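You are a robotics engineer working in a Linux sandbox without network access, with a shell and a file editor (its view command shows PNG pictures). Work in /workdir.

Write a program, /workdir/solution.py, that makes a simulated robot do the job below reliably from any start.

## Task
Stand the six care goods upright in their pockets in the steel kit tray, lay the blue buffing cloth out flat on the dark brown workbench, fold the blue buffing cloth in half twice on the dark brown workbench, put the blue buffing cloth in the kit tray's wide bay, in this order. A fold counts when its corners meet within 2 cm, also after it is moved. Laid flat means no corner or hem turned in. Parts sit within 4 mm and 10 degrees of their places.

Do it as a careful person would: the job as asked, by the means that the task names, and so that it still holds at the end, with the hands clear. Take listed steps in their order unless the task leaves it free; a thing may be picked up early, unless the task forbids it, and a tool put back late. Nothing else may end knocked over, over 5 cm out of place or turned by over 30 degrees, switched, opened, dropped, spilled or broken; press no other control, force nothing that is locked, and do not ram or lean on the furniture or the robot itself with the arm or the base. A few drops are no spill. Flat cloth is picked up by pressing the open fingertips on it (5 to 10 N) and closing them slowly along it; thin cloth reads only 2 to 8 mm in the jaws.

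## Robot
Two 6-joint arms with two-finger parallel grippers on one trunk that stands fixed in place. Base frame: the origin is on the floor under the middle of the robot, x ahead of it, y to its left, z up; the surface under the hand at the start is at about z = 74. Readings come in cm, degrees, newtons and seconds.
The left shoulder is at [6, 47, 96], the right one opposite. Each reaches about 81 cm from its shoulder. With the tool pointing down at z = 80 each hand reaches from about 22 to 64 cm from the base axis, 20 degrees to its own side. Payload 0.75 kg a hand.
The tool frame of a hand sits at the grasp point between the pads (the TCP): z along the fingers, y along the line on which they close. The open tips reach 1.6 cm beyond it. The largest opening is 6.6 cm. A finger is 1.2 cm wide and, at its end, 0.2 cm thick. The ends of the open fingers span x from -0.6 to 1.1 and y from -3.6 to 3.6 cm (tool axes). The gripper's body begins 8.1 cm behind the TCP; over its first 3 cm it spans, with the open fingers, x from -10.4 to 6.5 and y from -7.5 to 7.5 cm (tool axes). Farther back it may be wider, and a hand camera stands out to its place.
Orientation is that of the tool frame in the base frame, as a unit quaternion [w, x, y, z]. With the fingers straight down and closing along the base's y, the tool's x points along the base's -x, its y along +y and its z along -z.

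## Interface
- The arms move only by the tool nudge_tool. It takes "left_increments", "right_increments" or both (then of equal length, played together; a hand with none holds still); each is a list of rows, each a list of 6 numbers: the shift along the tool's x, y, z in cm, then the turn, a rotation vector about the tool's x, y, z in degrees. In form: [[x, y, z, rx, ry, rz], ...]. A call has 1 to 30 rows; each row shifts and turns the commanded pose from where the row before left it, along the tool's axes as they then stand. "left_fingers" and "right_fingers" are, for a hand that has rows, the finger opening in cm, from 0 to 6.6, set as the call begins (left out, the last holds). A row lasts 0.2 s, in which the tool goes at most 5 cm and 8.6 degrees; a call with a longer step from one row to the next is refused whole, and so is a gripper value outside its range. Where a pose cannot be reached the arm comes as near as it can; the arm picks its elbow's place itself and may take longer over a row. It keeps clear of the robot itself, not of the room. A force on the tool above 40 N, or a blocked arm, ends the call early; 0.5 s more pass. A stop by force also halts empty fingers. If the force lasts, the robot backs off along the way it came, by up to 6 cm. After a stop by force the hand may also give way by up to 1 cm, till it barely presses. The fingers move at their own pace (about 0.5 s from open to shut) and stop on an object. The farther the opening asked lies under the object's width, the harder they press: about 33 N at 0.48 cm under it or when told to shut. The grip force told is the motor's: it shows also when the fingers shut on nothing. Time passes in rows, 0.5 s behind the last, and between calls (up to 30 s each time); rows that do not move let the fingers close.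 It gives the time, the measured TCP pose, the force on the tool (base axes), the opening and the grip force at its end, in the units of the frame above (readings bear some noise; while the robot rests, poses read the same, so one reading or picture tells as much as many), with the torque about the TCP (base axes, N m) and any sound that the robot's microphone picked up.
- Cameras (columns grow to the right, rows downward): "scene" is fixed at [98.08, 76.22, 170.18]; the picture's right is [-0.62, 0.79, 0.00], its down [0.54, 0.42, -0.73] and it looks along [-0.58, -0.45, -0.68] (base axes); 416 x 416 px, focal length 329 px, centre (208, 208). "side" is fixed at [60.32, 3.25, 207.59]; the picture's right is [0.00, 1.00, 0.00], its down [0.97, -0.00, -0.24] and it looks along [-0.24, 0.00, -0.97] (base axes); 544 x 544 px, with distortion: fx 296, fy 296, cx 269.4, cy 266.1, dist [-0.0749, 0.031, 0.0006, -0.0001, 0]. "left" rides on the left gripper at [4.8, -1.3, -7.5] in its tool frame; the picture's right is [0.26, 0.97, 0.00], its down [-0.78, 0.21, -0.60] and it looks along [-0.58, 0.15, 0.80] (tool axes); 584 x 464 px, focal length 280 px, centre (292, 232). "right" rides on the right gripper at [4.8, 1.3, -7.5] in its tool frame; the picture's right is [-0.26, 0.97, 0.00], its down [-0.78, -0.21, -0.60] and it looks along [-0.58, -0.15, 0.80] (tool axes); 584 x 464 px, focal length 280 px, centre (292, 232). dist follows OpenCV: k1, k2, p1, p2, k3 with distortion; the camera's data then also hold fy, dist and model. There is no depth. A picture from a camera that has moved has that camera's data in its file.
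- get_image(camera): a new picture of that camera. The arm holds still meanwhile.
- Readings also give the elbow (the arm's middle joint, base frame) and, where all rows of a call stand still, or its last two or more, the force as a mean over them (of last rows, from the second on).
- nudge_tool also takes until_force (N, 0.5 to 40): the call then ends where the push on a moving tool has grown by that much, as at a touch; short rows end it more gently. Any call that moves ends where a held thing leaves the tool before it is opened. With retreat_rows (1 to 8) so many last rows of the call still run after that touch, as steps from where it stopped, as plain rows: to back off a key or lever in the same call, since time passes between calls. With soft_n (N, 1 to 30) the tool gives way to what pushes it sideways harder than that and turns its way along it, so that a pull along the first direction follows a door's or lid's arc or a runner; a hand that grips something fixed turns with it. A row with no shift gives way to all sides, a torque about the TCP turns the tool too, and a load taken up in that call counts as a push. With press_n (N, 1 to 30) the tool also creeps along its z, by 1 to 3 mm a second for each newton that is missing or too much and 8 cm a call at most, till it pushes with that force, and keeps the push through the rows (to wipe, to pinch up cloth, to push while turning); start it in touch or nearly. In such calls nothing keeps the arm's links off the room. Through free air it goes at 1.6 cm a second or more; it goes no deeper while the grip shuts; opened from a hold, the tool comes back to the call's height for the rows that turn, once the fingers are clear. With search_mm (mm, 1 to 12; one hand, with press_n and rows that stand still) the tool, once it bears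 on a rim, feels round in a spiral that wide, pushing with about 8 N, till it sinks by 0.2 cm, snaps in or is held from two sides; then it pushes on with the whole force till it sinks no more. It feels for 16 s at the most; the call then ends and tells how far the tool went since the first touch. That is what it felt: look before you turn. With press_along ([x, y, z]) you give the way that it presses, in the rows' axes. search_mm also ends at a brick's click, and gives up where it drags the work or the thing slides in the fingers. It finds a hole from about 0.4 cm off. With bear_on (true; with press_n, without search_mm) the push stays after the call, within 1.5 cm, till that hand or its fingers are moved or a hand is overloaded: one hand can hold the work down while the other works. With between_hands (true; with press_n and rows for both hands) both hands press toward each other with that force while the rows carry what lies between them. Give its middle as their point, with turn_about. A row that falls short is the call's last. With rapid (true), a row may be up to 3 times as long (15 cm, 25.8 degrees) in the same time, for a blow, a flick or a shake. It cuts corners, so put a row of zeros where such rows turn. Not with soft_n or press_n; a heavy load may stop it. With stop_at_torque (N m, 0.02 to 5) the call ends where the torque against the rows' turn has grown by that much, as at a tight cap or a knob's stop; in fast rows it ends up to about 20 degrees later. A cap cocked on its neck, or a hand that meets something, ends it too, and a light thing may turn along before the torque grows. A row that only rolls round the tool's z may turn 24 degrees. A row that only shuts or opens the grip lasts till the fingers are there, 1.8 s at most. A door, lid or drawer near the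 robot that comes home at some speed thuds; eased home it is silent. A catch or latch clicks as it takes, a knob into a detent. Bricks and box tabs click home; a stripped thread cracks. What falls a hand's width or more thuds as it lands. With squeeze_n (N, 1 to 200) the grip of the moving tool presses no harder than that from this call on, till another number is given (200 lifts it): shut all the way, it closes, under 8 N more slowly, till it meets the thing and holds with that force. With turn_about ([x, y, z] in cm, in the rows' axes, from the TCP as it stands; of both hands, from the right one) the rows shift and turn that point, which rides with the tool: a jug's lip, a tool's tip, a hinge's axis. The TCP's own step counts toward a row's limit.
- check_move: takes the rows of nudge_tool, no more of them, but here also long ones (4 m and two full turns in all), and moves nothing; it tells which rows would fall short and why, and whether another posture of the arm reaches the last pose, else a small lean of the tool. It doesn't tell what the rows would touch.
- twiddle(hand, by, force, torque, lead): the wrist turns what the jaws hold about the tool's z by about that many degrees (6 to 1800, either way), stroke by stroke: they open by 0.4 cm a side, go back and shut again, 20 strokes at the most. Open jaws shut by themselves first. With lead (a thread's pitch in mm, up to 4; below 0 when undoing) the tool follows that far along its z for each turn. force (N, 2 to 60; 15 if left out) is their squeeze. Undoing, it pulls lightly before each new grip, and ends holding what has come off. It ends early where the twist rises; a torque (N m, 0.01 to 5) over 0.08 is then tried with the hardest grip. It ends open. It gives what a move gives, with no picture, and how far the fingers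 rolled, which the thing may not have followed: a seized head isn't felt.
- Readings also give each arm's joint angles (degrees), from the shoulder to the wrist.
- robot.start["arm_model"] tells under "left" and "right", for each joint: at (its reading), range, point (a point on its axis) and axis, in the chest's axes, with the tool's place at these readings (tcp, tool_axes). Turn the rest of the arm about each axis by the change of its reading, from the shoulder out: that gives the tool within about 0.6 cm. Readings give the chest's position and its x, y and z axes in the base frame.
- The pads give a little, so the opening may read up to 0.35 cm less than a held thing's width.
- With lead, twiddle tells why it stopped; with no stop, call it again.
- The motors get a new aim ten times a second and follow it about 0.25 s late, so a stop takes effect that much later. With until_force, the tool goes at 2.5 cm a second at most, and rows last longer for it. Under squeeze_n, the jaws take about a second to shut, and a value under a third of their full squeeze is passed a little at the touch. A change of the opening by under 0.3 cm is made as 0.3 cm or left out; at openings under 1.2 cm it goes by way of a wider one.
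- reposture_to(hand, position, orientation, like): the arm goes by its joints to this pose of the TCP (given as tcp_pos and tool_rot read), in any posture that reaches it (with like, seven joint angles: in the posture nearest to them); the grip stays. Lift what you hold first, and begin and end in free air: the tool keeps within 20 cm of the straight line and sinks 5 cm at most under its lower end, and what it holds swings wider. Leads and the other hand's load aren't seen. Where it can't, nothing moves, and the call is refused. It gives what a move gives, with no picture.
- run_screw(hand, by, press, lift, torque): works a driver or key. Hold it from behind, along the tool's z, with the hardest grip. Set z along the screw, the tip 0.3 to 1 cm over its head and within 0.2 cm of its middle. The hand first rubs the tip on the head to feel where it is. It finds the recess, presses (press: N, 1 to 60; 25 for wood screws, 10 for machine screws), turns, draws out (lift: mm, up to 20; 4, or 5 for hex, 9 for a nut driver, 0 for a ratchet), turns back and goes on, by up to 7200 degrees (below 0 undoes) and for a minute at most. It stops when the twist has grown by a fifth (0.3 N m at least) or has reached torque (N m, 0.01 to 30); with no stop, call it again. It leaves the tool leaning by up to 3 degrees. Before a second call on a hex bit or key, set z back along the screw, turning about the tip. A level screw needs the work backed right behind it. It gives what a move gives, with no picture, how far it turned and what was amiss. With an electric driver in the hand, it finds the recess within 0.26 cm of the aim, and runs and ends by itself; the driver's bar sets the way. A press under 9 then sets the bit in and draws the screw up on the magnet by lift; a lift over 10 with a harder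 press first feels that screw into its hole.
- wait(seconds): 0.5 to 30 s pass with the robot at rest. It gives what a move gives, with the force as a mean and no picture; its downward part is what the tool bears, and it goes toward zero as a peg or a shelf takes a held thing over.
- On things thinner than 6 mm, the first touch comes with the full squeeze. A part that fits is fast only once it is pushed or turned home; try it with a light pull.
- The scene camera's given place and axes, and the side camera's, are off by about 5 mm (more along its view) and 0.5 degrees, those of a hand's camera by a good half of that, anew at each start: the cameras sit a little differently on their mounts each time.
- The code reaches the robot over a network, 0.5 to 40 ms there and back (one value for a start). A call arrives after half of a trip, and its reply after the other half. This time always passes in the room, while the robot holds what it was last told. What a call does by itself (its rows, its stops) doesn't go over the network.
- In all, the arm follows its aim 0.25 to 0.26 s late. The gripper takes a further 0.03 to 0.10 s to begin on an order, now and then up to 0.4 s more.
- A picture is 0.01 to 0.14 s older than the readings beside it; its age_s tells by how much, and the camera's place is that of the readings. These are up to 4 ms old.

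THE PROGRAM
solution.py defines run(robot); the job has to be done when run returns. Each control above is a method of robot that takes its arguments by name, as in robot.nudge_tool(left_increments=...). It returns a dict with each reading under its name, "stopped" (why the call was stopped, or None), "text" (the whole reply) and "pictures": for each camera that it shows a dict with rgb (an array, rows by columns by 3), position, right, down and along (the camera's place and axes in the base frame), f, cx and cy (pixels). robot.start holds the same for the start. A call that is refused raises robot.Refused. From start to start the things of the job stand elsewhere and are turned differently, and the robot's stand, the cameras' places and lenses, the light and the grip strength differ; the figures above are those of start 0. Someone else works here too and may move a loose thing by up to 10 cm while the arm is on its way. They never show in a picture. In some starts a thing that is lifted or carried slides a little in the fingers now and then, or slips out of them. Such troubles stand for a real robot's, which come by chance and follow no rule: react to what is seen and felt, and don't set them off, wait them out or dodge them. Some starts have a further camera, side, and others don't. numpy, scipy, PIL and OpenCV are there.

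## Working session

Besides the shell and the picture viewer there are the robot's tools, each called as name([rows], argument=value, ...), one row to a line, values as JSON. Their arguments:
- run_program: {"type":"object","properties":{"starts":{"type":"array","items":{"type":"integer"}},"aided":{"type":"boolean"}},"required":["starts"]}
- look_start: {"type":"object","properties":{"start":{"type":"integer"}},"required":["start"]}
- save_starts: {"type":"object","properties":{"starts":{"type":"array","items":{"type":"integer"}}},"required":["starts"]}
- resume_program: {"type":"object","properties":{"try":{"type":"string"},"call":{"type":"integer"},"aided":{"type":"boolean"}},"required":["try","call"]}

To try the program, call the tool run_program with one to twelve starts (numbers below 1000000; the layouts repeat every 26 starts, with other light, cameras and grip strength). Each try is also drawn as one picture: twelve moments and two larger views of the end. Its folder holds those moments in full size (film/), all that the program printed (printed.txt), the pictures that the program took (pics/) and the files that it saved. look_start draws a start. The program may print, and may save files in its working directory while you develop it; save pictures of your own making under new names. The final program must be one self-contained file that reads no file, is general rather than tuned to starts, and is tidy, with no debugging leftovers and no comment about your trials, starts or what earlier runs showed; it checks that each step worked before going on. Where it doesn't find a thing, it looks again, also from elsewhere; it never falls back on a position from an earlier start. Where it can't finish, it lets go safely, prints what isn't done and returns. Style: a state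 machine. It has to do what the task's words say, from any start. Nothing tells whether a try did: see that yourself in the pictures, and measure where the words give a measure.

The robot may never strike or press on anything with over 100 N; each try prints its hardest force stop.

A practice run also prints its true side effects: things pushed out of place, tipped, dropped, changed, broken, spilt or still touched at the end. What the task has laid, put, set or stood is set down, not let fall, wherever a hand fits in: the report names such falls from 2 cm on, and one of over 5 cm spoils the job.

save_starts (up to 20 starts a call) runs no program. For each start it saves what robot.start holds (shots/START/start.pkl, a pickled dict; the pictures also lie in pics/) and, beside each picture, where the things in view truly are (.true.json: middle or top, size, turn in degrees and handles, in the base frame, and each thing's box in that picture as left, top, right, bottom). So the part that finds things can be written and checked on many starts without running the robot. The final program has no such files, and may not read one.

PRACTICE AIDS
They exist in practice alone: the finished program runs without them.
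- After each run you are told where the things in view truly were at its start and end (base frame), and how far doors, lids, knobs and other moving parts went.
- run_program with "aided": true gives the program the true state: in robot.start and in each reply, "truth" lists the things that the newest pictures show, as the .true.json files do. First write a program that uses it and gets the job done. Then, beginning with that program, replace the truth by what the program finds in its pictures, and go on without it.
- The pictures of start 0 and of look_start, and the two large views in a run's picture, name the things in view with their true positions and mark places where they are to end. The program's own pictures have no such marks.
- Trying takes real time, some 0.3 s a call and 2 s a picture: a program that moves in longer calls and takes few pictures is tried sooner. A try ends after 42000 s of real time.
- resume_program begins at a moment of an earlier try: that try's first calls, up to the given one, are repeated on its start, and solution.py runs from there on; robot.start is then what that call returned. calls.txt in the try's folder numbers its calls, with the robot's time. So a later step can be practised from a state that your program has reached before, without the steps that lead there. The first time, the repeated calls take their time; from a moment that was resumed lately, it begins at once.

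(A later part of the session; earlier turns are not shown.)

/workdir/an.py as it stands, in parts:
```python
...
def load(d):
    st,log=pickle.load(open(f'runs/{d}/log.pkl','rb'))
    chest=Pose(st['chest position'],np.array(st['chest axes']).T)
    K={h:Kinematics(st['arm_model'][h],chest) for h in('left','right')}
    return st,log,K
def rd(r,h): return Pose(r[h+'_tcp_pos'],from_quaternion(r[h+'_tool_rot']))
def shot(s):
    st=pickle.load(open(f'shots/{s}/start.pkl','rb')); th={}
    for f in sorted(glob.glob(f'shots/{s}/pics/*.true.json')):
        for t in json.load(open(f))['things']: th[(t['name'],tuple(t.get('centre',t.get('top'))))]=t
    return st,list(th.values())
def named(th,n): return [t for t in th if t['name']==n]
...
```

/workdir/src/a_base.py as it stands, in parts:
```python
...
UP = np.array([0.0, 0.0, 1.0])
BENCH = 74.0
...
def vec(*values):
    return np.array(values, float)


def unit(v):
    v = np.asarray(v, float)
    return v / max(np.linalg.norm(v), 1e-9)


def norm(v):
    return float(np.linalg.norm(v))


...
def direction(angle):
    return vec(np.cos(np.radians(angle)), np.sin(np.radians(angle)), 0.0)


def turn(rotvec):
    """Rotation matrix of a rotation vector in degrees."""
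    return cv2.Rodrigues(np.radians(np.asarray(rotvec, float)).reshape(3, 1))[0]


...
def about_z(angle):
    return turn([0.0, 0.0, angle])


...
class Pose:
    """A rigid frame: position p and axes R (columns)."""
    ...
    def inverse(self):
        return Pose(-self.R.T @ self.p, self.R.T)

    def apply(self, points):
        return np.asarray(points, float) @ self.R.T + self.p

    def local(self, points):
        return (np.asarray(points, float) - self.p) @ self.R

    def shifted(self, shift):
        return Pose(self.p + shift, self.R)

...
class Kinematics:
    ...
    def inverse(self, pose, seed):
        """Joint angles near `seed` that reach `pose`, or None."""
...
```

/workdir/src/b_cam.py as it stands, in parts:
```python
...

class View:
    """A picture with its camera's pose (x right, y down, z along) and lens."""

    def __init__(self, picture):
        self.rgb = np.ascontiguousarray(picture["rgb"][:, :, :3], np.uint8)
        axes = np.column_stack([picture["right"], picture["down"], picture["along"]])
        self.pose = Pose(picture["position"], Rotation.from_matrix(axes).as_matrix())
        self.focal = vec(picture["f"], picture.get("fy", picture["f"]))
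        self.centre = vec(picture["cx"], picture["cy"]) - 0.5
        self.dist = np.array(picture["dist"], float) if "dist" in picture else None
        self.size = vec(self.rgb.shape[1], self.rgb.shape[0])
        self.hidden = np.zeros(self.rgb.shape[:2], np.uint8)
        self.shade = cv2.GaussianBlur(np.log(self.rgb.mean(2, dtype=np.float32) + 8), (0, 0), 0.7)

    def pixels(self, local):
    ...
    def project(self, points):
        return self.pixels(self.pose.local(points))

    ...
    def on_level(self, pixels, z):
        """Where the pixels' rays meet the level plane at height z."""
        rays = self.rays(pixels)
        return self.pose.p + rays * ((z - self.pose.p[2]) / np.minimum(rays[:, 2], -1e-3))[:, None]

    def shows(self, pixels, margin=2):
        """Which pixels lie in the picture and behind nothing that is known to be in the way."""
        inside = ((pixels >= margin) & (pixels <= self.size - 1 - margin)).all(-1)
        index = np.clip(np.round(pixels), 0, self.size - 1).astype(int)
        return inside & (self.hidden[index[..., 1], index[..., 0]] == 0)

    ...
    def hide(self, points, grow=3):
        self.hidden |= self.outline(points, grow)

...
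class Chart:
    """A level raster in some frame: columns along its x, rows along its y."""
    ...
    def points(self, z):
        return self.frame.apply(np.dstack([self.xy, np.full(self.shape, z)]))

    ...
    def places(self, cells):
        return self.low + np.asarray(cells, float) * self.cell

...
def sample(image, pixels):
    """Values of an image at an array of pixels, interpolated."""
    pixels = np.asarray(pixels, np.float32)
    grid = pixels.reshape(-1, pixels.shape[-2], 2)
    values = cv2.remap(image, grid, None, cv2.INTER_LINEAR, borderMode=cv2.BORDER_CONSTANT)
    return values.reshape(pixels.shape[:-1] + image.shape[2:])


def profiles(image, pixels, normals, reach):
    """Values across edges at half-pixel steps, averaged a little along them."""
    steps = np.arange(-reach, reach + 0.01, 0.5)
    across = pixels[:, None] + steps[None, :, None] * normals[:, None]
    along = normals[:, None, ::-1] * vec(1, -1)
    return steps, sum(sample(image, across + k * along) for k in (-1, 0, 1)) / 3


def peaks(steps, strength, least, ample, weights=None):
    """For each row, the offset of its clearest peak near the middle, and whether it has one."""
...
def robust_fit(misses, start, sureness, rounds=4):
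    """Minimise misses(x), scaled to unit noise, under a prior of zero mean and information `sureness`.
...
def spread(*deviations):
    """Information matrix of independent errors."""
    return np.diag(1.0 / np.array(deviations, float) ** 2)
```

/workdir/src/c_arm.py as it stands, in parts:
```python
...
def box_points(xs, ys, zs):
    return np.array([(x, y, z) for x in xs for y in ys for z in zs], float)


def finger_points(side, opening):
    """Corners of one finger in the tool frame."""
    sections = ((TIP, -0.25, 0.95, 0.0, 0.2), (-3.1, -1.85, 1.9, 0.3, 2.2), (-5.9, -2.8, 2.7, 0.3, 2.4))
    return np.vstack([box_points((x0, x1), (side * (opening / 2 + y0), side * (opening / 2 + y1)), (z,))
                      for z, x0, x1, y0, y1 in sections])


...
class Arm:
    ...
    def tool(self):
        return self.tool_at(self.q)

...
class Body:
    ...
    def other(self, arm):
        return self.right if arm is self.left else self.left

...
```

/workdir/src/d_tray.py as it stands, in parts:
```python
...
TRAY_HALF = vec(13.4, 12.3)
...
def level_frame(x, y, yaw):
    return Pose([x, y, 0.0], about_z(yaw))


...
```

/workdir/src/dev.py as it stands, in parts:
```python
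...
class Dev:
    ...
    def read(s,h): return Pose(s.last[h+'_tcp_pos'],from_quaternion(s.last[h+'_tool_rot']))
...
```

View /workdir/v/a.jpg

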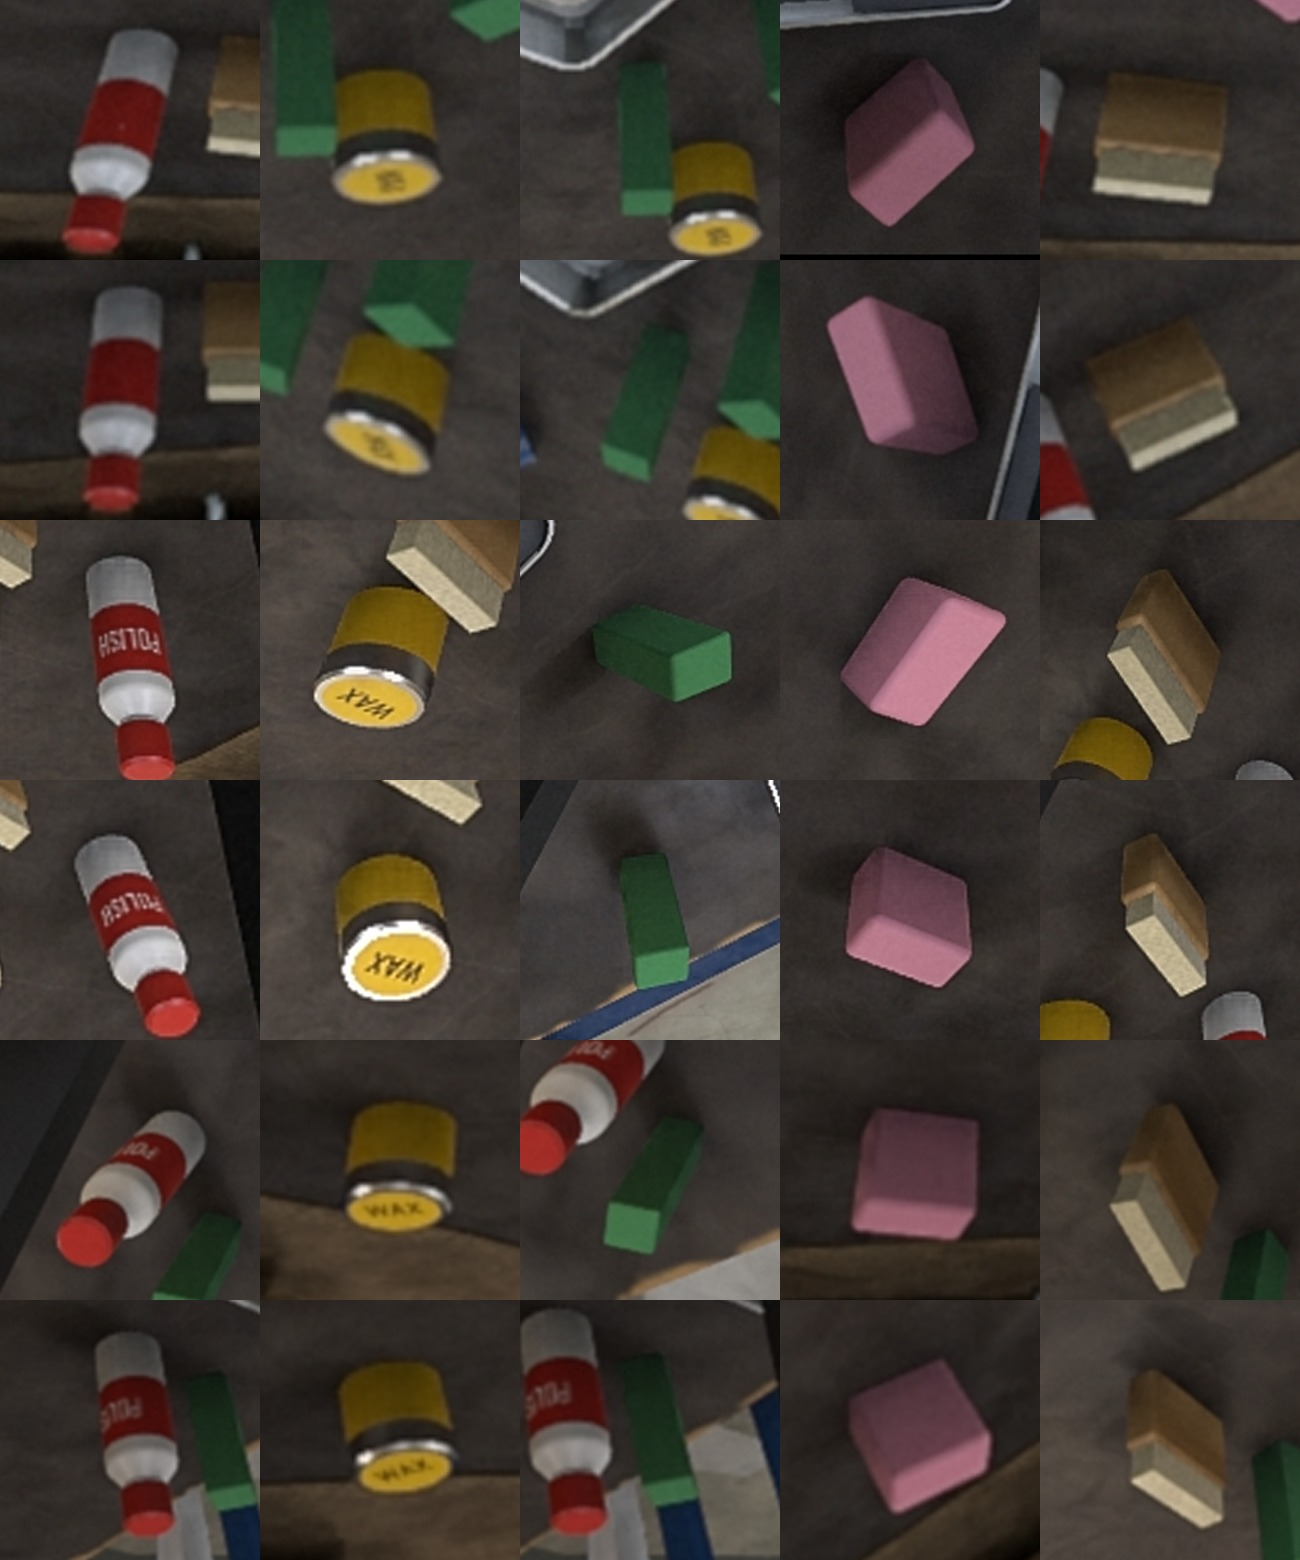

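```bash
cd /workdir && cat > t.py <<'E'
from an import *
names=['polish bottle','wax jar','buffing bar','scouring block','hand brush']
R=[];gaps=[]
for s in range(40):
    st,th=shot(s); G=[t for t in th if t['name'] in names]; tb=named(th,'dark brown workbench')[0]['top']; tr=named(th,'steel kit tray')[0]; cl=named(th,'blue buffing cloth')[0]
    P=np.array([t['centre'][:2] for t in G]); rl=np.linalg.norm(P-(6,47),axis=1); rr=np.linalg.norm(P-(6,-47),axis=1)
    D=np.linalg.norm(P[:,None]-P[None],axis=2)+99*np.eye(len(P))
    T=level_frame(*tr['centre'][:2],tr['yaw']); dt=(np.abs(T.local(np.c_[P,P[:,0]*0])[:,:2])-TRAY_HALF).max(1).min()
    if s<27: print(s,'tb',tb[:2],'tray',(np.array(tr['centre'][:2])-tb[:2]).round(),round(tr['yaw']),'cloth',(np.array(cl['centre'][:2])-tb[:2]).round(),'far',[(t['name'].split()[1],round(a),round(b)) for t,a,b in zip(G,rl,rr) if a>69],'gap',D.min().round(1),'tray',dt.round(1),'cl',np.linalg.norm(P-cl['centre'][:2],axis=1).min().round())
    R.append(np.c_[P-tb[:2],rl,rr])
R=np.vstack(R); print(R.min(0),R.max(0),np.percentile(R[:,2],[10,25,50,75,90,97]))
# bin height from two fixed cameras
for s in (2,5,7,8,11,13):
    st,th=shot(s); tb=named(th,'dark brown workbench')[0]['top']; ch=Chart((tb[0]-10,tb[1]-45),(tb[0]+60,tb[1]+20),0.25); best=[]
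    for z in np.arange(78,94,0.5):
        M=[]
        for c in('scene','side'):
            v=View(st['pictures'][c]); im=sample(v.rgb,v.project(ch.points(z))).astype(np.float32)+8
            u=np.log(im[...,0]/im[...,1]);w=np.log(im[...,2]/im[...,1]); m=((u>0.3)&(w<-0.2))*im[...,0]; M.append(m-cv2.GaussianBlur(m.astype(np.float32),(0,0),5))
        best.append(((M[0]*M[1]).sum(),z))
    z=max(best)[1]; v=View(st['pictures']['side']); im=sample(v.rgb,v.project(ch.points(z))).astype(np.float32)+8
    m=(np.log(im[...,0]/im[...,1])>0.36)&(im[...,0]>150); n,l,stt,_=cv2.connectedComponentsWithStats(m.astype(np.uint8)); k=1+stt[1:,4].argmax()
    print(s,'bin top',z,(ch.places(stt[k,:2])-tb[:2]),(ch.places(stt[k,:2]+stt[k,2:4])-tb[:2]))
E
python3 t.py
```

```text
0 tb [60.0, -30.5] tray [-22.  59.] -89 cloth [-11.  24.] far [('jar', 70, 80)] gap 6.7 tray 4.7 cl 20.0
1 tb [60.0, -30.5] tray [-23.  62.] -91 cloth [-13.  23.] far [('block', 70, 110)] gap 6.8 tray 10.0 cl 22.0
2 tb [60.0, -30.5] tray [-20.  55.] -180 cloth [-18.  22.] far [('bottle', 74, 88), ('jar', 70, 108), ('brush', 74, 67)] gap 6.6 tray 7.4 cl 16.0
3 tb [60.0, -10.5] tray [-18.  61.] 177 cloth [-19.  19.] far [] gap 8.7 tray 7.1 cl 22.0
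4 tb [55.0, -35.5] tray [-18.  62.] 171 cloth [-17.  22.] far [('jar', 72, 68), ('bar', 69, 80)] gap 7.2 tray 12.9 cl 14.0
5 tb [65.0, -10.5] tray [-21.  64.] -93 cloth [-18.  24.] far [('bottle', 71, 109), ('block', 73, 130)] gap 7.9 tray 6.5 cl 18.0
6 tb [55.0, -35.5] tray [-22.  62.] -88 cloth [-22.  21.] far [('bar', 87, 70), ('block', 70, 76)] gap 10.0 tray 8.2 cl 24.0
7 tb [55.0, -35.5] tray [-20.  63.] -92 cloth [-13.  23.] far [] gap 5.5 tray 6.5 cl 18.0
8 tb [60.0, -10.5] tray [-22.  58.] -89 cloth [-22.  25.] far [('brush', 69, 94)] gap 13.1 tray 4.0 cl 18.0
9 tb [60.0, -20.5] tray [-22.  51.] -90 cloth [-16.  20.] far [('bar', 70, 117)] gap 5.8 tray 4.4 cl 21.0
10 tb [55.0, -35.5] tray [-21.  60.] -86 cloth [-18.  19.] far [('brush', 79, 61)] gap 7.7 tray 4.3 cl 20.0
11 tb [55.0, -35.5] tray [-20.  62.] 89 cloth [-22.  28.] far [('jar', 70, 100), ('bar', 72, 66), ('block', 74, 88)] gap 5.9 tray 8.1 cl 16.0
12 tb [60.0, -10.5] tray [-17.  64.] 178 cloth [-20.  22.] far [('brush', 70, 109)] gap 7.9 tray 4.2 cl 19.0
13 tb [55.0, -35.5] tray [-22.  64.] -92 cloth [-18.  18.] far [('brush', 72, 59)] gap 9.4 tray 3.6 cl 16.0
14 tb [55.0, -35.5] tray [-19.  60.] 74 cloth [-16.  20.] far [('jar', 79, 66)] gap 7.4 tray 6.0 cl 22.0
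15 tb [60.0, -10.5] tray [-22.  56.] -100 cloth [-17.  20.] far [('brush', 69, 92)] gap 11.3 tray 5.8 cl 29.0
16 tb [55.0, -35.5] tray [-20.  63.] -94 cloth [-22.  20.] far [('jar', 77, 62), ('bar', 73, 93), ('bar', 70, 65)] gap 7.1 tray 8.6 cl 24.0
17 tb [55.0, -35.5] tray [-19.  49.] 91 cloth [-13.  17.] far [] gap 9.5 tray 3.9 cl 25.0
18 tb [60.0, -10.5] tray [-20.  51.] -86 cloth [-21.  20.] far [] gap 5.8 tray 7.0 cl 27.0
19 tb [60.0, -10.5] tray [-20.  62.] -93 cloth [-18.  20.] far [('jar', 69, 99)] gap 6.4 tray 8.6 cl 16.0
20 tb [60.0, -30.5] tray [-22.  64.] -90 cloth [-19.  18.] far [('bar', 69, 104), ('block', 74, 95)] gap 9.3 tray 5.2 cl 34.0
21 tb [60.0, -10.5] tray [-22.  57.] -92 cloth [-19.  26.] far [('block', 70, 101)] gap 7.2 tray 11.9 cl 24.0
22 tb [55.0, -35.5] tray [-22.  64.] -94 cloth [-18.  17.] far [('bottle', 72, 84), ('block', 79, 75)] gap 8.7 tray 6.0 cl 21.0
23 tb [60.0, -10.5] tray [-20.  54.] -89 cloth [-22.  21.] far [] gap 6.2 tray 7.0 cl 22.0
24 tb [50.0, -40.5] tray [-17.  62.] 94 cloth [-10.  20.] far [('bottle', 74, 79), ('block', 84, 64), ('brush', 76, 58)] gap 9.5 tray 4.7 cl 15.0
25 tb [55.0, -35.5] tray [-20.  58.] 7 cloth [-17.  23.] far [('brush', 70, 68)] gap 8.6 tray 4.0 cl 22.0
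26 tb [60.0, -30.5] tray [-22.  59.] -89 cloth [-11.  24.] far [('jar', 70, 80)] gap 6.7 tray 4.7 cl 20.0
[-9.7  21.8  41.36 57.87] [ 18.6   75.6   86.77 129.74] [53.01 55.96 62.56 68.65 71.94 76.56]
2 bin top 81.0 [  7.   -23.25] [38.5  3. ]
5 bin top 84.0 [  7.  -21.5] [37.75  4.5 ]
7 bin top 79.5 [ 10.75 -23.5 ] [41.25  3.5 ]
8 bin top 85.5 [  7.75 -20.75] [38.25  4.25]
11 bin top 85.0 [  6.75 -21.  ] [37.5   4.75]
13 bin top 83.0 [  7. -22.] [38.  4.]
```

```bash
cd /workdir && cat > t.py <<'E'
from an import *
def uv(c): c=np.asarray(c,float)+8; return np.stack([np.log(c[...,0]/c[...,1]),np.log(c[...,2]/c[...,1]),c.mean(-1)-8],-1)
B=[];S=[]
for s in range(40):
    st,th=shot(s); tb=named(th,'dark brown workbench')[0]['top']; tr=named(th,'steel kit tray')[0]
    for c in('scene','side'):
        v=View(st['pictures'][c]); ch=Chart((tb[0]-30,tb[1]-10),(tb[0]+5,tb[1]+40),1.0); px=v.project(ch.points(74)); im=sample(v.rgb,px)[v.shows(px)]
        B.append(np.median(uv(im),0))
B=np.array(B); print('bench',np.percentile(B,[0,5,50,95,100],axis=0))
out=pickle.load(open('fit1.pkl','rb'))
parts={'bottle low':('polish bottle',1.6,0.9),'bottle label':('polish bottle',1.6,3.0),'bottle up':('polish bottle',1.6,5.5),'cap':('polish bottle',1.0,8.0),'cap top':('polish bottle',0,8.8),'jar':('wax jar',2.4,1.5),'jar top':('wax jar',0,4),'bar':('buffing bar',1.1,3),'bar top':('buffing bar',0,6.2),'block':('scouring block',1.4,2.3),'block top':('scouring block',0,4.6),'wood':('hand brush',0.8,1.5),'bristle':('hand brush',0.6,4.1),'bristle top':('hand brush',0,5)}
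for d in('004_start0','004_start3','004_start11'):
    st,log,K=load(d); acc={k:[] for k in parts}; acc['bench']=[]; acc['foam']=[]
    for o in out:
        if o['d']!=d: continue
        v=View(o['pic']); v.pose=Pose(*o['pose']); tool=rd(o['r'],'left'); T=Pose(*o['T'])
        for side in(-1,1): v.hide(tool.apply(finger_points(side,6.6)),14)
        def add(k,p):
            px=v.project(p[None])
            if v.shows(px)[0] and v.pose.local(p)[2]>0: acc[k].append(uv(sample(cv2.blur(v.rgb,(3,3)),px)[0]))
        for k,(nm,r,z) in parts.items():
            c=np.array(named(st['truth'],nm)[0]['centre']); c[2]=74+z; add(k,c+r*unit((v.pose.p-c)*vec(1,1,0)))
        add('bench',vec(40,T.p[1]-19,74)); add('foam',T.apply([-7,-7.3,76.4]))
    print(d)
    for k,a in acc.items():
        if a: a=np.array(a); print('  %-12s'%k,len(a),np.percentile(a[:,0],[20,50,80]),np.percentile(a[:,1],[20,50,80]),np.percentile(a[:,2],[20,50,80]).round())
E
python3 t.py
```

```text
bench [[-0.01 -0.09 38.33]
 [ 0.   -0.08 49.63]
 [ 0.06 -0.02 60.33]
 [ 0.11  0.03 76.12]
 [ 0.13  0.06 83.33]]
004_start0
  bottle low   13 [-0.03 -0.02 -0.  ] [0.02 0.03 0.04] [70. 76. 84.]
  bottle label 10 [0.31 0.53 1.05] [-0.03  0.    0.  ] [41. 62. 68.]
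  bottle up    8 [0.67 0.81 1.11] [-0.07 -0.01  0.01] [44. 53. 62.]
  cap          8 [1.   1.13 1.24] [-0.11 -0.06 -0.03] [42. 44. 45.]
  cap top      8 [0.79 0.81 0.85] [-0.03 -0.02  0.01] [68. 79. 85.]
  jar          14 [0.2  0.21 0.22] [-1.63 -1.58 -1.52] [50. 53. 57.]
  jar top      12 [0.13 0.15 0.19] [-0.81 -0.53 -0.42] [101. 120. 131.]
  bar          15 [-0.54 -0.52 -0.49] [-0.34 -0.33 -0.32] [39. 41. 43.]
  bar top      15 [-0.55 -0.54 -0.51] [-0.37 -0.35 -0.34] [69. 74. 78.]
  block        27 [0.38 0.38 0.4 ] [0.11 0.14 0.16] [47. 60. 64.]
  block top    26 [0.37 0.37 0.38] [0.15 0.15 0.15] [120. 130. 134.]
  wood         15 [0.21 0.23 0.23] [-0.41 -0.41 -0.39] [38. 41. 44.]
  bristle      13 [0.06 0.06 0.09] [-0.23 -0.22 -0.2 ] [79. 81. 83.]
  bristle top  13 [0.03 0.04 0.04] [-0.14 -0.13 -0.11] [124. 138. 145.]
  bench        20 [-0.02  0.02  0.05] [-0.02 -0.01  0.02] [ 44.  52. 105.]
  foam         42 [-0.06 -0.05 -0.05] [0.1  0.1  0.11] [55. 59. 61.]
004_start3
  bottle low   17 [0.   0.   0.01] [0.01 0.02 0.02] [ 98. 110. 116.]
  bottle label 17 [0.5  0.7  0.78] [-0.06 -0.03 -0.01] [60. 66. 84.]
  bottle up    15 [1.03 1.22 1.29] [-0.12 -0.09 -0.07] [54. 57. 68.]
  cap          14 [1.13 1.18 1.21] [-0.12 -0.11 -0.09] [55. 57. 62.]
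  cap top      13 [0.82 0.86 0.99] [-0.07 -0.05 -0.04] [ 95. 106. 114.]
  jar          18 [0.19 0.24 0.24] [-1.7  -1.63 -0.87] [69. 76. 99.]
  jar top      18 [0.19 0.19 0.19] [-0.94 -0.9  -0.87] [148. 155. 159.]
  bar          23 [-0.52 -0.5  -0.47] [-0.43 -0.42 -0.38] [39. 44. 48.]
  bar top      17 [-0.53 -0.53 -0.52] [-0.4  -0.4  -0.39] [92. 96. 99.]
  block        26 [0.39 0.4  0.41] [0.14 0.14 0.15] [83. 90. 97.]
  block top    23 [0.38 0.39 0.4 ] [0.12 0.12 0.13] [147. 159. 167.]
  wood         20 [0.24 0.25 0.26] [-0.45 -0.43 -0.41] [55. 58. 62.]
  bristle      18 [0.07 0.08 0.09] [-0.21 -0.2  -0.18] [108. 112. 116.]
  bristle top  17 [0.06 0.06 0.07] [-0.19 -0.17 -0.16] [174. 186. 191.]
  bench        15 [0.06 0.07 0.09] [-0.04 -0.04 -0.02] [41. 47. 53.]
  foam         41 [-0.03 -0.02 -0.01] [0.07 0.08 0.09] [67. 72. 76.]
004_start11
  bottle low   20 [0.03 0.03 0.04] [-0.06 -0.03 -0.02] [61. 78. 89.]
  bottle label 19 [0.27 0.77 1.14] [-0.1  -0.08 -0.07] [42. 46. 72.]
  bottle up    17 [0.77 1.01 1.23] [-0.16 -0.1  -0.07] [39. 52. 59.]
  cap          16 [1.13 1.22 1.27] [-0.17 -0.16 -0.12] [38. 47. 51.]
  cap top      16 [0.97 1.14 1.17] [-0.11 -0.09 -0.06] [79. 86. 95.]
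  jar          10 [0.24 0.25 0.25] [-1.71 -1.62 -1.58] [47. 52. 59.]
  jar top      9 [0.22 0.23 0.24] [-1.36 -1.33 -1.28] [ 97. 106. 123.]
  bar          16 [-0.45 -0.43 -0.41] [-0.41 -0.38 -0.37] [33. 38. 42.]
  bar top      12 [-0.49 -0.47 -0.46] [-0.4  -0.39 -0.38] [82. 84. 94.]
  block        11 [0.4  0.41 0.42] [0.12 0.13 0.13] [70. 74. 82.]
  block top    10 [0.4  0.41 0.42] [0.11 0.11 0.12] [132. 139. 154.]
  wood         15 [0.27 0.28 0.29] [-0.46 -0.45 -0.44] [51. 53. 55.]
  bristle      17 [0.08 0.09 0.11] [-0.24 -0.21 -0.21] [ 95. 101. 102.]
  bristle top  17 [0.08 0.08 0.09] [-0.22 -0.18 -0.17] [146. 162. 171.]
  bench        35 [0.07 0.08 0.09] [-0.06 -0.05 -0.04] [42. 50. 55.]
  foam         35 [-0.01  0.    0.  ] [0.05 0.06 0.07] [60. 66. 76.]
```

```bash
cd /workdir && python3 - <<'E'
s=open('src/b_cam.py').read()
s=s.replace('''class View:
    """A picture with its camera's pose (x right, y down, z along) and lens."""
''','''# Ranges of log(red / green), log(blue / green) and log brightness, each relative to the bench.
COLOURS = {"bench": ((-0.09, 0.09), (-0.09, 0.08), (-0.7, 0.55)),
           "red": ((0.55, 9), (-0.4, 0.3), (-9, 9)),
           "yellow": ((0.0, 0.45), (-9, -0.68), (-9, 9)),
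           "green": ((-9, -0.27), (-0.8, -0.12), (-9, 9)),
           "pink": ((0.18, 0.55), (0.06, 0.4), (-9, 9)),
           "wood": ((0.08, 0.34), (-0.62, -0.22), (-9, 9)),
           "cream": ((-0.11, 0.1), (-0.32, -0.07), (0.3, 9)),
           "white": ((-0.18, 0.1), (-0.07, 0.16), (0.15, 9)),
           "blue": ((-9, -0.15), (0.14, 9), (-9, 9))}


class View:
    """A picture with its camera's pose (x right, y down, z along) and lens."""
''')
s=s.replace('''        self.shade = cv2.GaussianBlur(np.log(self.rgb.mean(2, dtype=np.float32) + 8), (0, 0), 0.7)
''','''        self.smooth = cv2.GaussianBlur(self.rgb.astype(np.float32), (0, 0), 0.7) + 8
        self.shade = np.log(self.smooth.mean(2))
        red, green, blue = cv2.split(np.log(self.smooth))
        self.tint = np.dstack([red - green, blue - green, self.shade])
        self.bench_tint = vec(0.06, -0.02, 4.15)
        self.likenesses = {}

    def likeness(self, colour):
        """How much each pixel looks like a colour, from 0 to 1."""
        if colour not in self.likenesses:
            low, high = (np.array(COLOURS[colour]).T + self.bench_tint).astype(np.float32)
            inside = np.minimum(self.tint - low, high - self.tint) / np.float32((0.08, 0.08, 0.3))
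            self.likenesses[colour] = np.clip(inside.min(2) + 0.5, 0, 1)
        return self.likenesses[colour]

    def measure_bench(self):
        """The bench's tint in this picture, or None if little of it shows."""
        pixels = self.project(Chart((30, -25), (58, 25), 1.0).points(BENCH))
        tints = sample(self.tint, pixels)[self.shows(pixels)]
        tints = tints[(np.abs(tints - vec(0.06, -0.02, 4.15)) < (0.17, 0.17, 0.7)).all(1)]
        return np.median(tints, axis=0) if len(tints) > 200 else None
''')
open('src/b_cam.py','w').write(s)
E
cat > src/e_goods.py <<'E'


# ---------------------------------------------------------------- the goods

def block_points(half_x, half_y, low, high, radius):
    """A box with rounded edges."""
    bulges = [unit(v) for v in box_points((0, 1), (0, 1), (0, 1))[1:]]
    core = vec(half_x, half_y, (high - low) / 2) - radius
    return np.array([signs * (core + radius * bulge) + (low + high) / 2 * UP
                     for signs in box_points((-1, 1), (-1, 1), (-1, 1)) for bulge in bulges])


def round_points(*rings):
    """A turned shape from (radius, height) rings."""
    return np.array([radius * direction(angle) + z * UP for radius, z in rings for angle in range(0, 360, 10)])


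class Kind:
    """A sort of good: convex coloured parts stacked along z from its foot."""

    def __init__(self, name, half, height, symmetry, key, parts):
        self.name, self.half, self.height, self.symmetry, self.key, self.parts = name, half, height, symmetry, key, parts
        self.points = np.vstack([points for _, points in parts])
        self.middle = height / 2 * UP

    def postures(self, upright):
        """The ways it can rest on the bench."""
        if upright:
            return [about_z(yaw) for yaw in range(0, self.symmetry or 1, 15)]
        tips = [(0, 90, 0)] + [(90, 0, 0)] * (self.symmetry == 180) + [(180, 0, 0)] * (self.name in ("jar", "brush"))
        return [about_z(yaw) @ turn(tip) for tip in tips for yaw in range(0, 360, 20)]


KINDS = {kind.name: kind for kind in (
    Kind("brush", (2.8, 0.8), 5.0, 180, "cream",
         [("wood", block_points(2.8, 0.8, 0, 3.2, 0.2)), ("cream", block_points(2.6, 0.62, 3.2, 5.0, 0.02))]),
    Kind("block", (2.5, 1.4), 4.6, 180, "pink", [("pink", block_points(2.5, 1.4, 0, 4.6, 0.3))]),
    Kind("jar", (2.45, 2.45), 4.0, 0, "yellow",
         [("yellow", round_points((2.2, 0), (2.4, 0.2), (2.4, 2.9))), (None, round_points((2.45, 2.9), (2.45, 4.0))),
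          ("yellow", round_points((2.0, 4.01)))]),
    Kind("bar", (1.1, 1.1), 6.2, 90, "green", [("green", block_points(1.1, 1.1, 0, 6.2, 0.12))]),
    Kind("bottle", (1.6, 1.6), 8.8, 0, "red",
         [("white", round_points((1.4, 0), (1.6, 0.2), (1.6, 2.4))), ("red", round_points((1.61, 2.4), (1.61, 5.3))),
          ("white", round_points((1.6, 5.3), (1.6, 5.9), (0.8, 7.0))), ("red", round_points((1.05, 7.3), (1.05, 8.8)))]))}


class Thing:
    """One good at a pose."""

    def __init__(self, kind, pose, score=0.0):
        self.kind, self.pose, self.score = kind, pose, score

    @property
    def middle(self):
        return self.pose.apply(self.kind.middle)

    @property
    def points(self):
        return self.pose.apply(self.kind.points)

    @property
    def upright(self):
        return self.pose.R[2, 2] > 0.9

    def drawn(self, view):
        """Its parts as the camera sees them, the farthest first: colour, outline corners (own frame) and their pixels."""
        eye = self.pose.local(view.pose.p)[2]
        drawn = []
        for colour, points in sorted(self.kind.parts, key=lambda part: -abs(part[1][:, 2].mean() - eye)
                                     + np.ptp(part[1][:, 2]) / 2):
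            pixels = view.project(self.pose.apply(points))
            hull = cv2.convexHull(pixels.astype(np.float32), returnPoints=False)[:, 0]
            drawn.append((colour, points[hull], pixels[hull]))
        return drawn

    def agreement(self, view):
        """How well its colours fill its outline and end there, from 0 to 1."""
        drawn = self.drawn(view)
        corners = np.vstack([pixels for _, _, pixels in drawn])
        margin = int(3 + 0.08 * np.ptp(corners, axis=0).max())
        low, high = (np.clip(edge, 0, view.size).astype(int) for edge in (corners.min(0) - margin, corners.max(0) + margin))
        if (high - low < 3).any():
            return 0.0
        window = np.s_[low[1]:high[1], low[0]:high[0]]
        labels = np.zeros((high - low)[::-1], np.uint8)
        for number, (_, _, pixels) in enumerate(drawn, 1):
            cv2.fillConvexPoly(labels, np.round((pixels - low) * 16).astype(np.int32), number, shift=4)
        shown = view.hidden[window] == 0
        ring = (cv2.dilate(labels, np.ones((2 * margin + 1,) * 2, np.uint8)) > 0) & (labels == 0) & shown
        area = matched = 0.0
        for number, (colour, _, _) in enumerate(drawn, 1):
            if colour:
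                inside = (labels == number) & shown
                area += inside.sum()
                matched += view.likeness(colour)[window][inside].sum()
        spilled = sum(view.likeness(colour)[window][ring].sum() for colour in {part[0] for part in drawn} - {None, "white"})
        return float(matched / max(area + spilled, 0.25 * cv2.contourArea(cv2.convexHull(corners.astype(np.float32))), 1))

    def edges(self, view, reach):
        """Points of its outline (own frame), and where and across which normal the picture shows each."""
        drawn, found = self.drawn(view), []
        for number, (colour, corners, pixels) in enumerate(drawn):
            if colour is None or len(corners) < 3:
                continue
            sides = np.roll(pixels, -1, 0) - pixels
            lengths = np.linalg.norm(sides, axis=1) + 1e-9
            places = np.interp(np.linspace(0, lengths.sum(), int(np.clip(lengths.sum() / 3, 24, 90)), endpoint=False),
                               np.append(0, np.cumsum(lengths)), np.arange(len(lengths) + 1))
            index, share = places.astype(int), places[:, None] % 1
            points = corners[index] * (1 - share) + np.roll(corners, -1, 0)[index] * share
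            at, normals = view.project(self.pose.apply(points)), (sides / lengths[:, None])[index, ::-1] * vec(1, -1)
            free = view.shows(at + reach * normals) & view.shows(at - reach * normals)
            for _, _, nearer in drawn[number + 1:]:
                outline = nearer.astype(np.float32)
                free &= np.array([cv2.pointPolygonTest(outline, tuple(p), True) < -1.5 for p in at])
            steps, likeness = profiles(view.likeness(colour), at, normals, reach + 1)
            colours = profiles(view.smooth, at, normals, reach + 1)[1]
            offsets, seen = peaks(steps[1:-1], likeness[:, :-2] - likeness[:, 2:], 0.15, 0.3,
                                  np.linalg.norm(colours[:, 2:] - colours[:, :-2], axis=2))
            found.append([values[free & seen] for values in (points, at + offsets[:, None] * normals, normals)])
        return [np.vstack(values) for values in zip(*found)]

    def fit(self, view, axes, deviations, slack=1.0):
        """Refit its pose to the picture, given how far it may be off along and about `axes`; `slack` is in cm."""
        start, middle = self.pose, self.middle
        centred = Pose(middle, axes).inverse() @ start
        posed = lambda x: Pose(middle, axes) @ Pose(x[:3], turn(x[3:])) @ centred
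        scale = view.focal[0] / max(view.pose.local(middle)[2], 5.0)
        fault = np.zeros(6)
        for share in (1.0, 0.6, 0.35, 0.2, 0.0):
            reach = int(np.clip(slack * share * scale, 3, 30))
            points, edges, normals = self.edges(view, reach)
            if len(points) < 12:
                break
            misses = lambda x: ((view.project(posed(x).apply(points)) - edges) * normals).sum(1) / (reach / 3)
            fault = robust_fit(misses, fault, spread(*deviations), 3)[0]
            self.pose = posed(fault)
        self.score = self.agreement(view)
        return self

    def refit(self, view, slack=1.0):
        """Refit it as standing or lying on a level surface."""
        return self.fit(view, np.eye(3), (1.5, 1.5, 0.03, 0.1, 0.1, 20), slack)


def resting(kind, R, xy, level=BENCH):
    """A thing that rests with the axes R, its middle above xy."""
    return Thing(kind, Pose(np.append(xy - (R @ kind.middle)[:2], level - (kind.points @ R[2]).min()), R))


def spot(view, kind, within, level=BENCH, upright=True):
    """Things of a kind that a view shows resting where `within(point)` holds, the clearest first."""
    mask = cv2.morphologyEx((view.likeness(kind.key) > 0.5).astype(np.uint8) * (1 - view.hidden), cv2.MORPH_OPEN,
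                            np.ones((2, 2), np.uint8))
    _, _, stats, centres = cv2.connectedComponentsWithStats(mask)
    things = []
    for area, centre in zip(stats[1:, 4], centres[1:]):
        place = view.on_level(centre, level + 2.5)[0]
        size = area * (view.pose.local(place)[2] / view.focal[0]) ** 2
        if area < 6 or not 1.0 < size < 70 or not within(place):
            continue
        guesses = []
        for R in kind.postures(upright):
            rested = resting(kind, R, np.zeros(2), level)
            for colour, points in kind.parts:
                if colour == kind.key:
                    anchor = rested.pose.apply(points.mean(0))
                    guesses.append(Thing(kind, rested.pose.shifted(view.on_level(centre, anchor[2])[0] - anchor)))
        for guess in guesses:
            guess.score = guess.agreement(view)
        guesses = sorted((guess for guess in guesses if guess.score > 0.25), key=lambda guess: -guess.score)
        things += [guess.refit(view) for guess in guesses[:2 if upright else 5]]
    return distinct(things)


def distinct(things):
    """The best of the things that claim the same place."""
    kept = []
    for thing in sorted(things, key=lambda thing: -thing.score):
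        if all(norm(thing.middle - other.middle) > 3.0 for other in kept):
            kept.append(thing)
    return kept
E
cat >> an.py <<'E'
TRUE={'bottle':'polish bottle','jar':'wax jar','bar':'buffing bar','block':'scouring block','brush':'hand brush'}
def draw(im,v,t,col=(0,255,255),k=1,off=(0,0)):
    for c,_,px in t.drawn(v): cv2.polylines(im,[np.round(((px+0.5-off)*k-0.5)*16).astype(np.int32)],True,col,1,cv2.LINE_AA,4)
def crop(v,ts,size=260,r=6.0,c=None):
    c=ts[0].middle if c is None else c; p=v.project(c); r=v.focal[0]*r/v.pose.local(c)[2]; k=size/2/r; off=p+0.5-r
    im=cv2.warpAffine(v.rgb,np.array([[k,0,(0.5-off[0])*k-0.5],[0,k,(0.5-off[1])*k-0.5]]),(size,size),flags=cv2.INTER_CUBIC)
    im=(255*(im/255.)**0.75).astype(np.uint8)
    for t in ts: draw(im,v,t,k=k,off=off)
    return im
E
cat > t.py <<'E'
from an import *
import time
res={k:[] for k in KINDS}; fp=[]
t0=time.time()
for s in range(40):
    st,th=shot(s)
    for c in('scene','side'):
        v=View(st['pictures'][c]); b=v.measure_bench()
        if b is not None: v.bench_tint=b
        for k,kind in KINDS.items():
            ts=spot(v,kind,lambda p:20<p[0]<85 and -30<p[1]<75); tr=named(th,TRUE[k]); used=[]
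            for t in tr:
                m=[x for x in ts if norm(x.middle-t['centre'])<4.5]; used+=m[:1]
                res[k].append(m[0].score if m else 0)
            fp+=[(round(x.score,2),s,c,k,x.middle.round()) for x in ts if x not in used]
print(time.time()-t0)
for k in res: print(k,np.percentile(res[k],[0,5,10,25,50,90]))
for f in sorted(fp,key=lambda f:-f[0])[:14]: print(f)
E
python3 t.py
```

```text
21.92595672607422
brush [0.49 0.65 0.68 0.72 0.76 0.82]
block [0.   0.61 0.67 0.75 0.85 0.9 ]
jar [0.   0.27 0.37 0.46 0.54 0.68]
bar [0.59 0.76 0.8  0.82 0.85 0.9 ]
bottle [0.   0.36 0.43 0.5  0.57 0.68]
(0.82, 7, 'scene', 'bar', array([59., 38., 77.]))
(0.71, 18, 'scene', 'bar', array([68., 64., 77.]))
(0.42, 28, 'scene', 'jar', array([75., 32., 76.]))
(0.41, 17, 'side', 'brush', array([61., 45., 76.]))
(0.4, 11, 'side', 'brush', array([44., 44., 76.]))
(0.39, 4, 'scene', 'brush', array([44., 46., 77.]))
(0.38, 9, 'scene', 'jar', array([68., 12., 76.]))
(0.38, 14, 'scene', 'brush', array([79., 45., 76.]))
(0.38, 31, 'scene', 'bottle', array([78., 30., 78.]))
(0.37, 14, 'side', 'brush', array([78., 44., 76.]))
(0.37, 14, 'side', 'brush', array([62., 43., 76.]))
(0.37, 15, 'side', 'brush', array([55., 50., 76.]))
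(0.37, 29, 'side', 'brush', array([23., 33., 76.]))
(0.37, 36, 'scene', 'jar', array([58., 21., 76.]))
```

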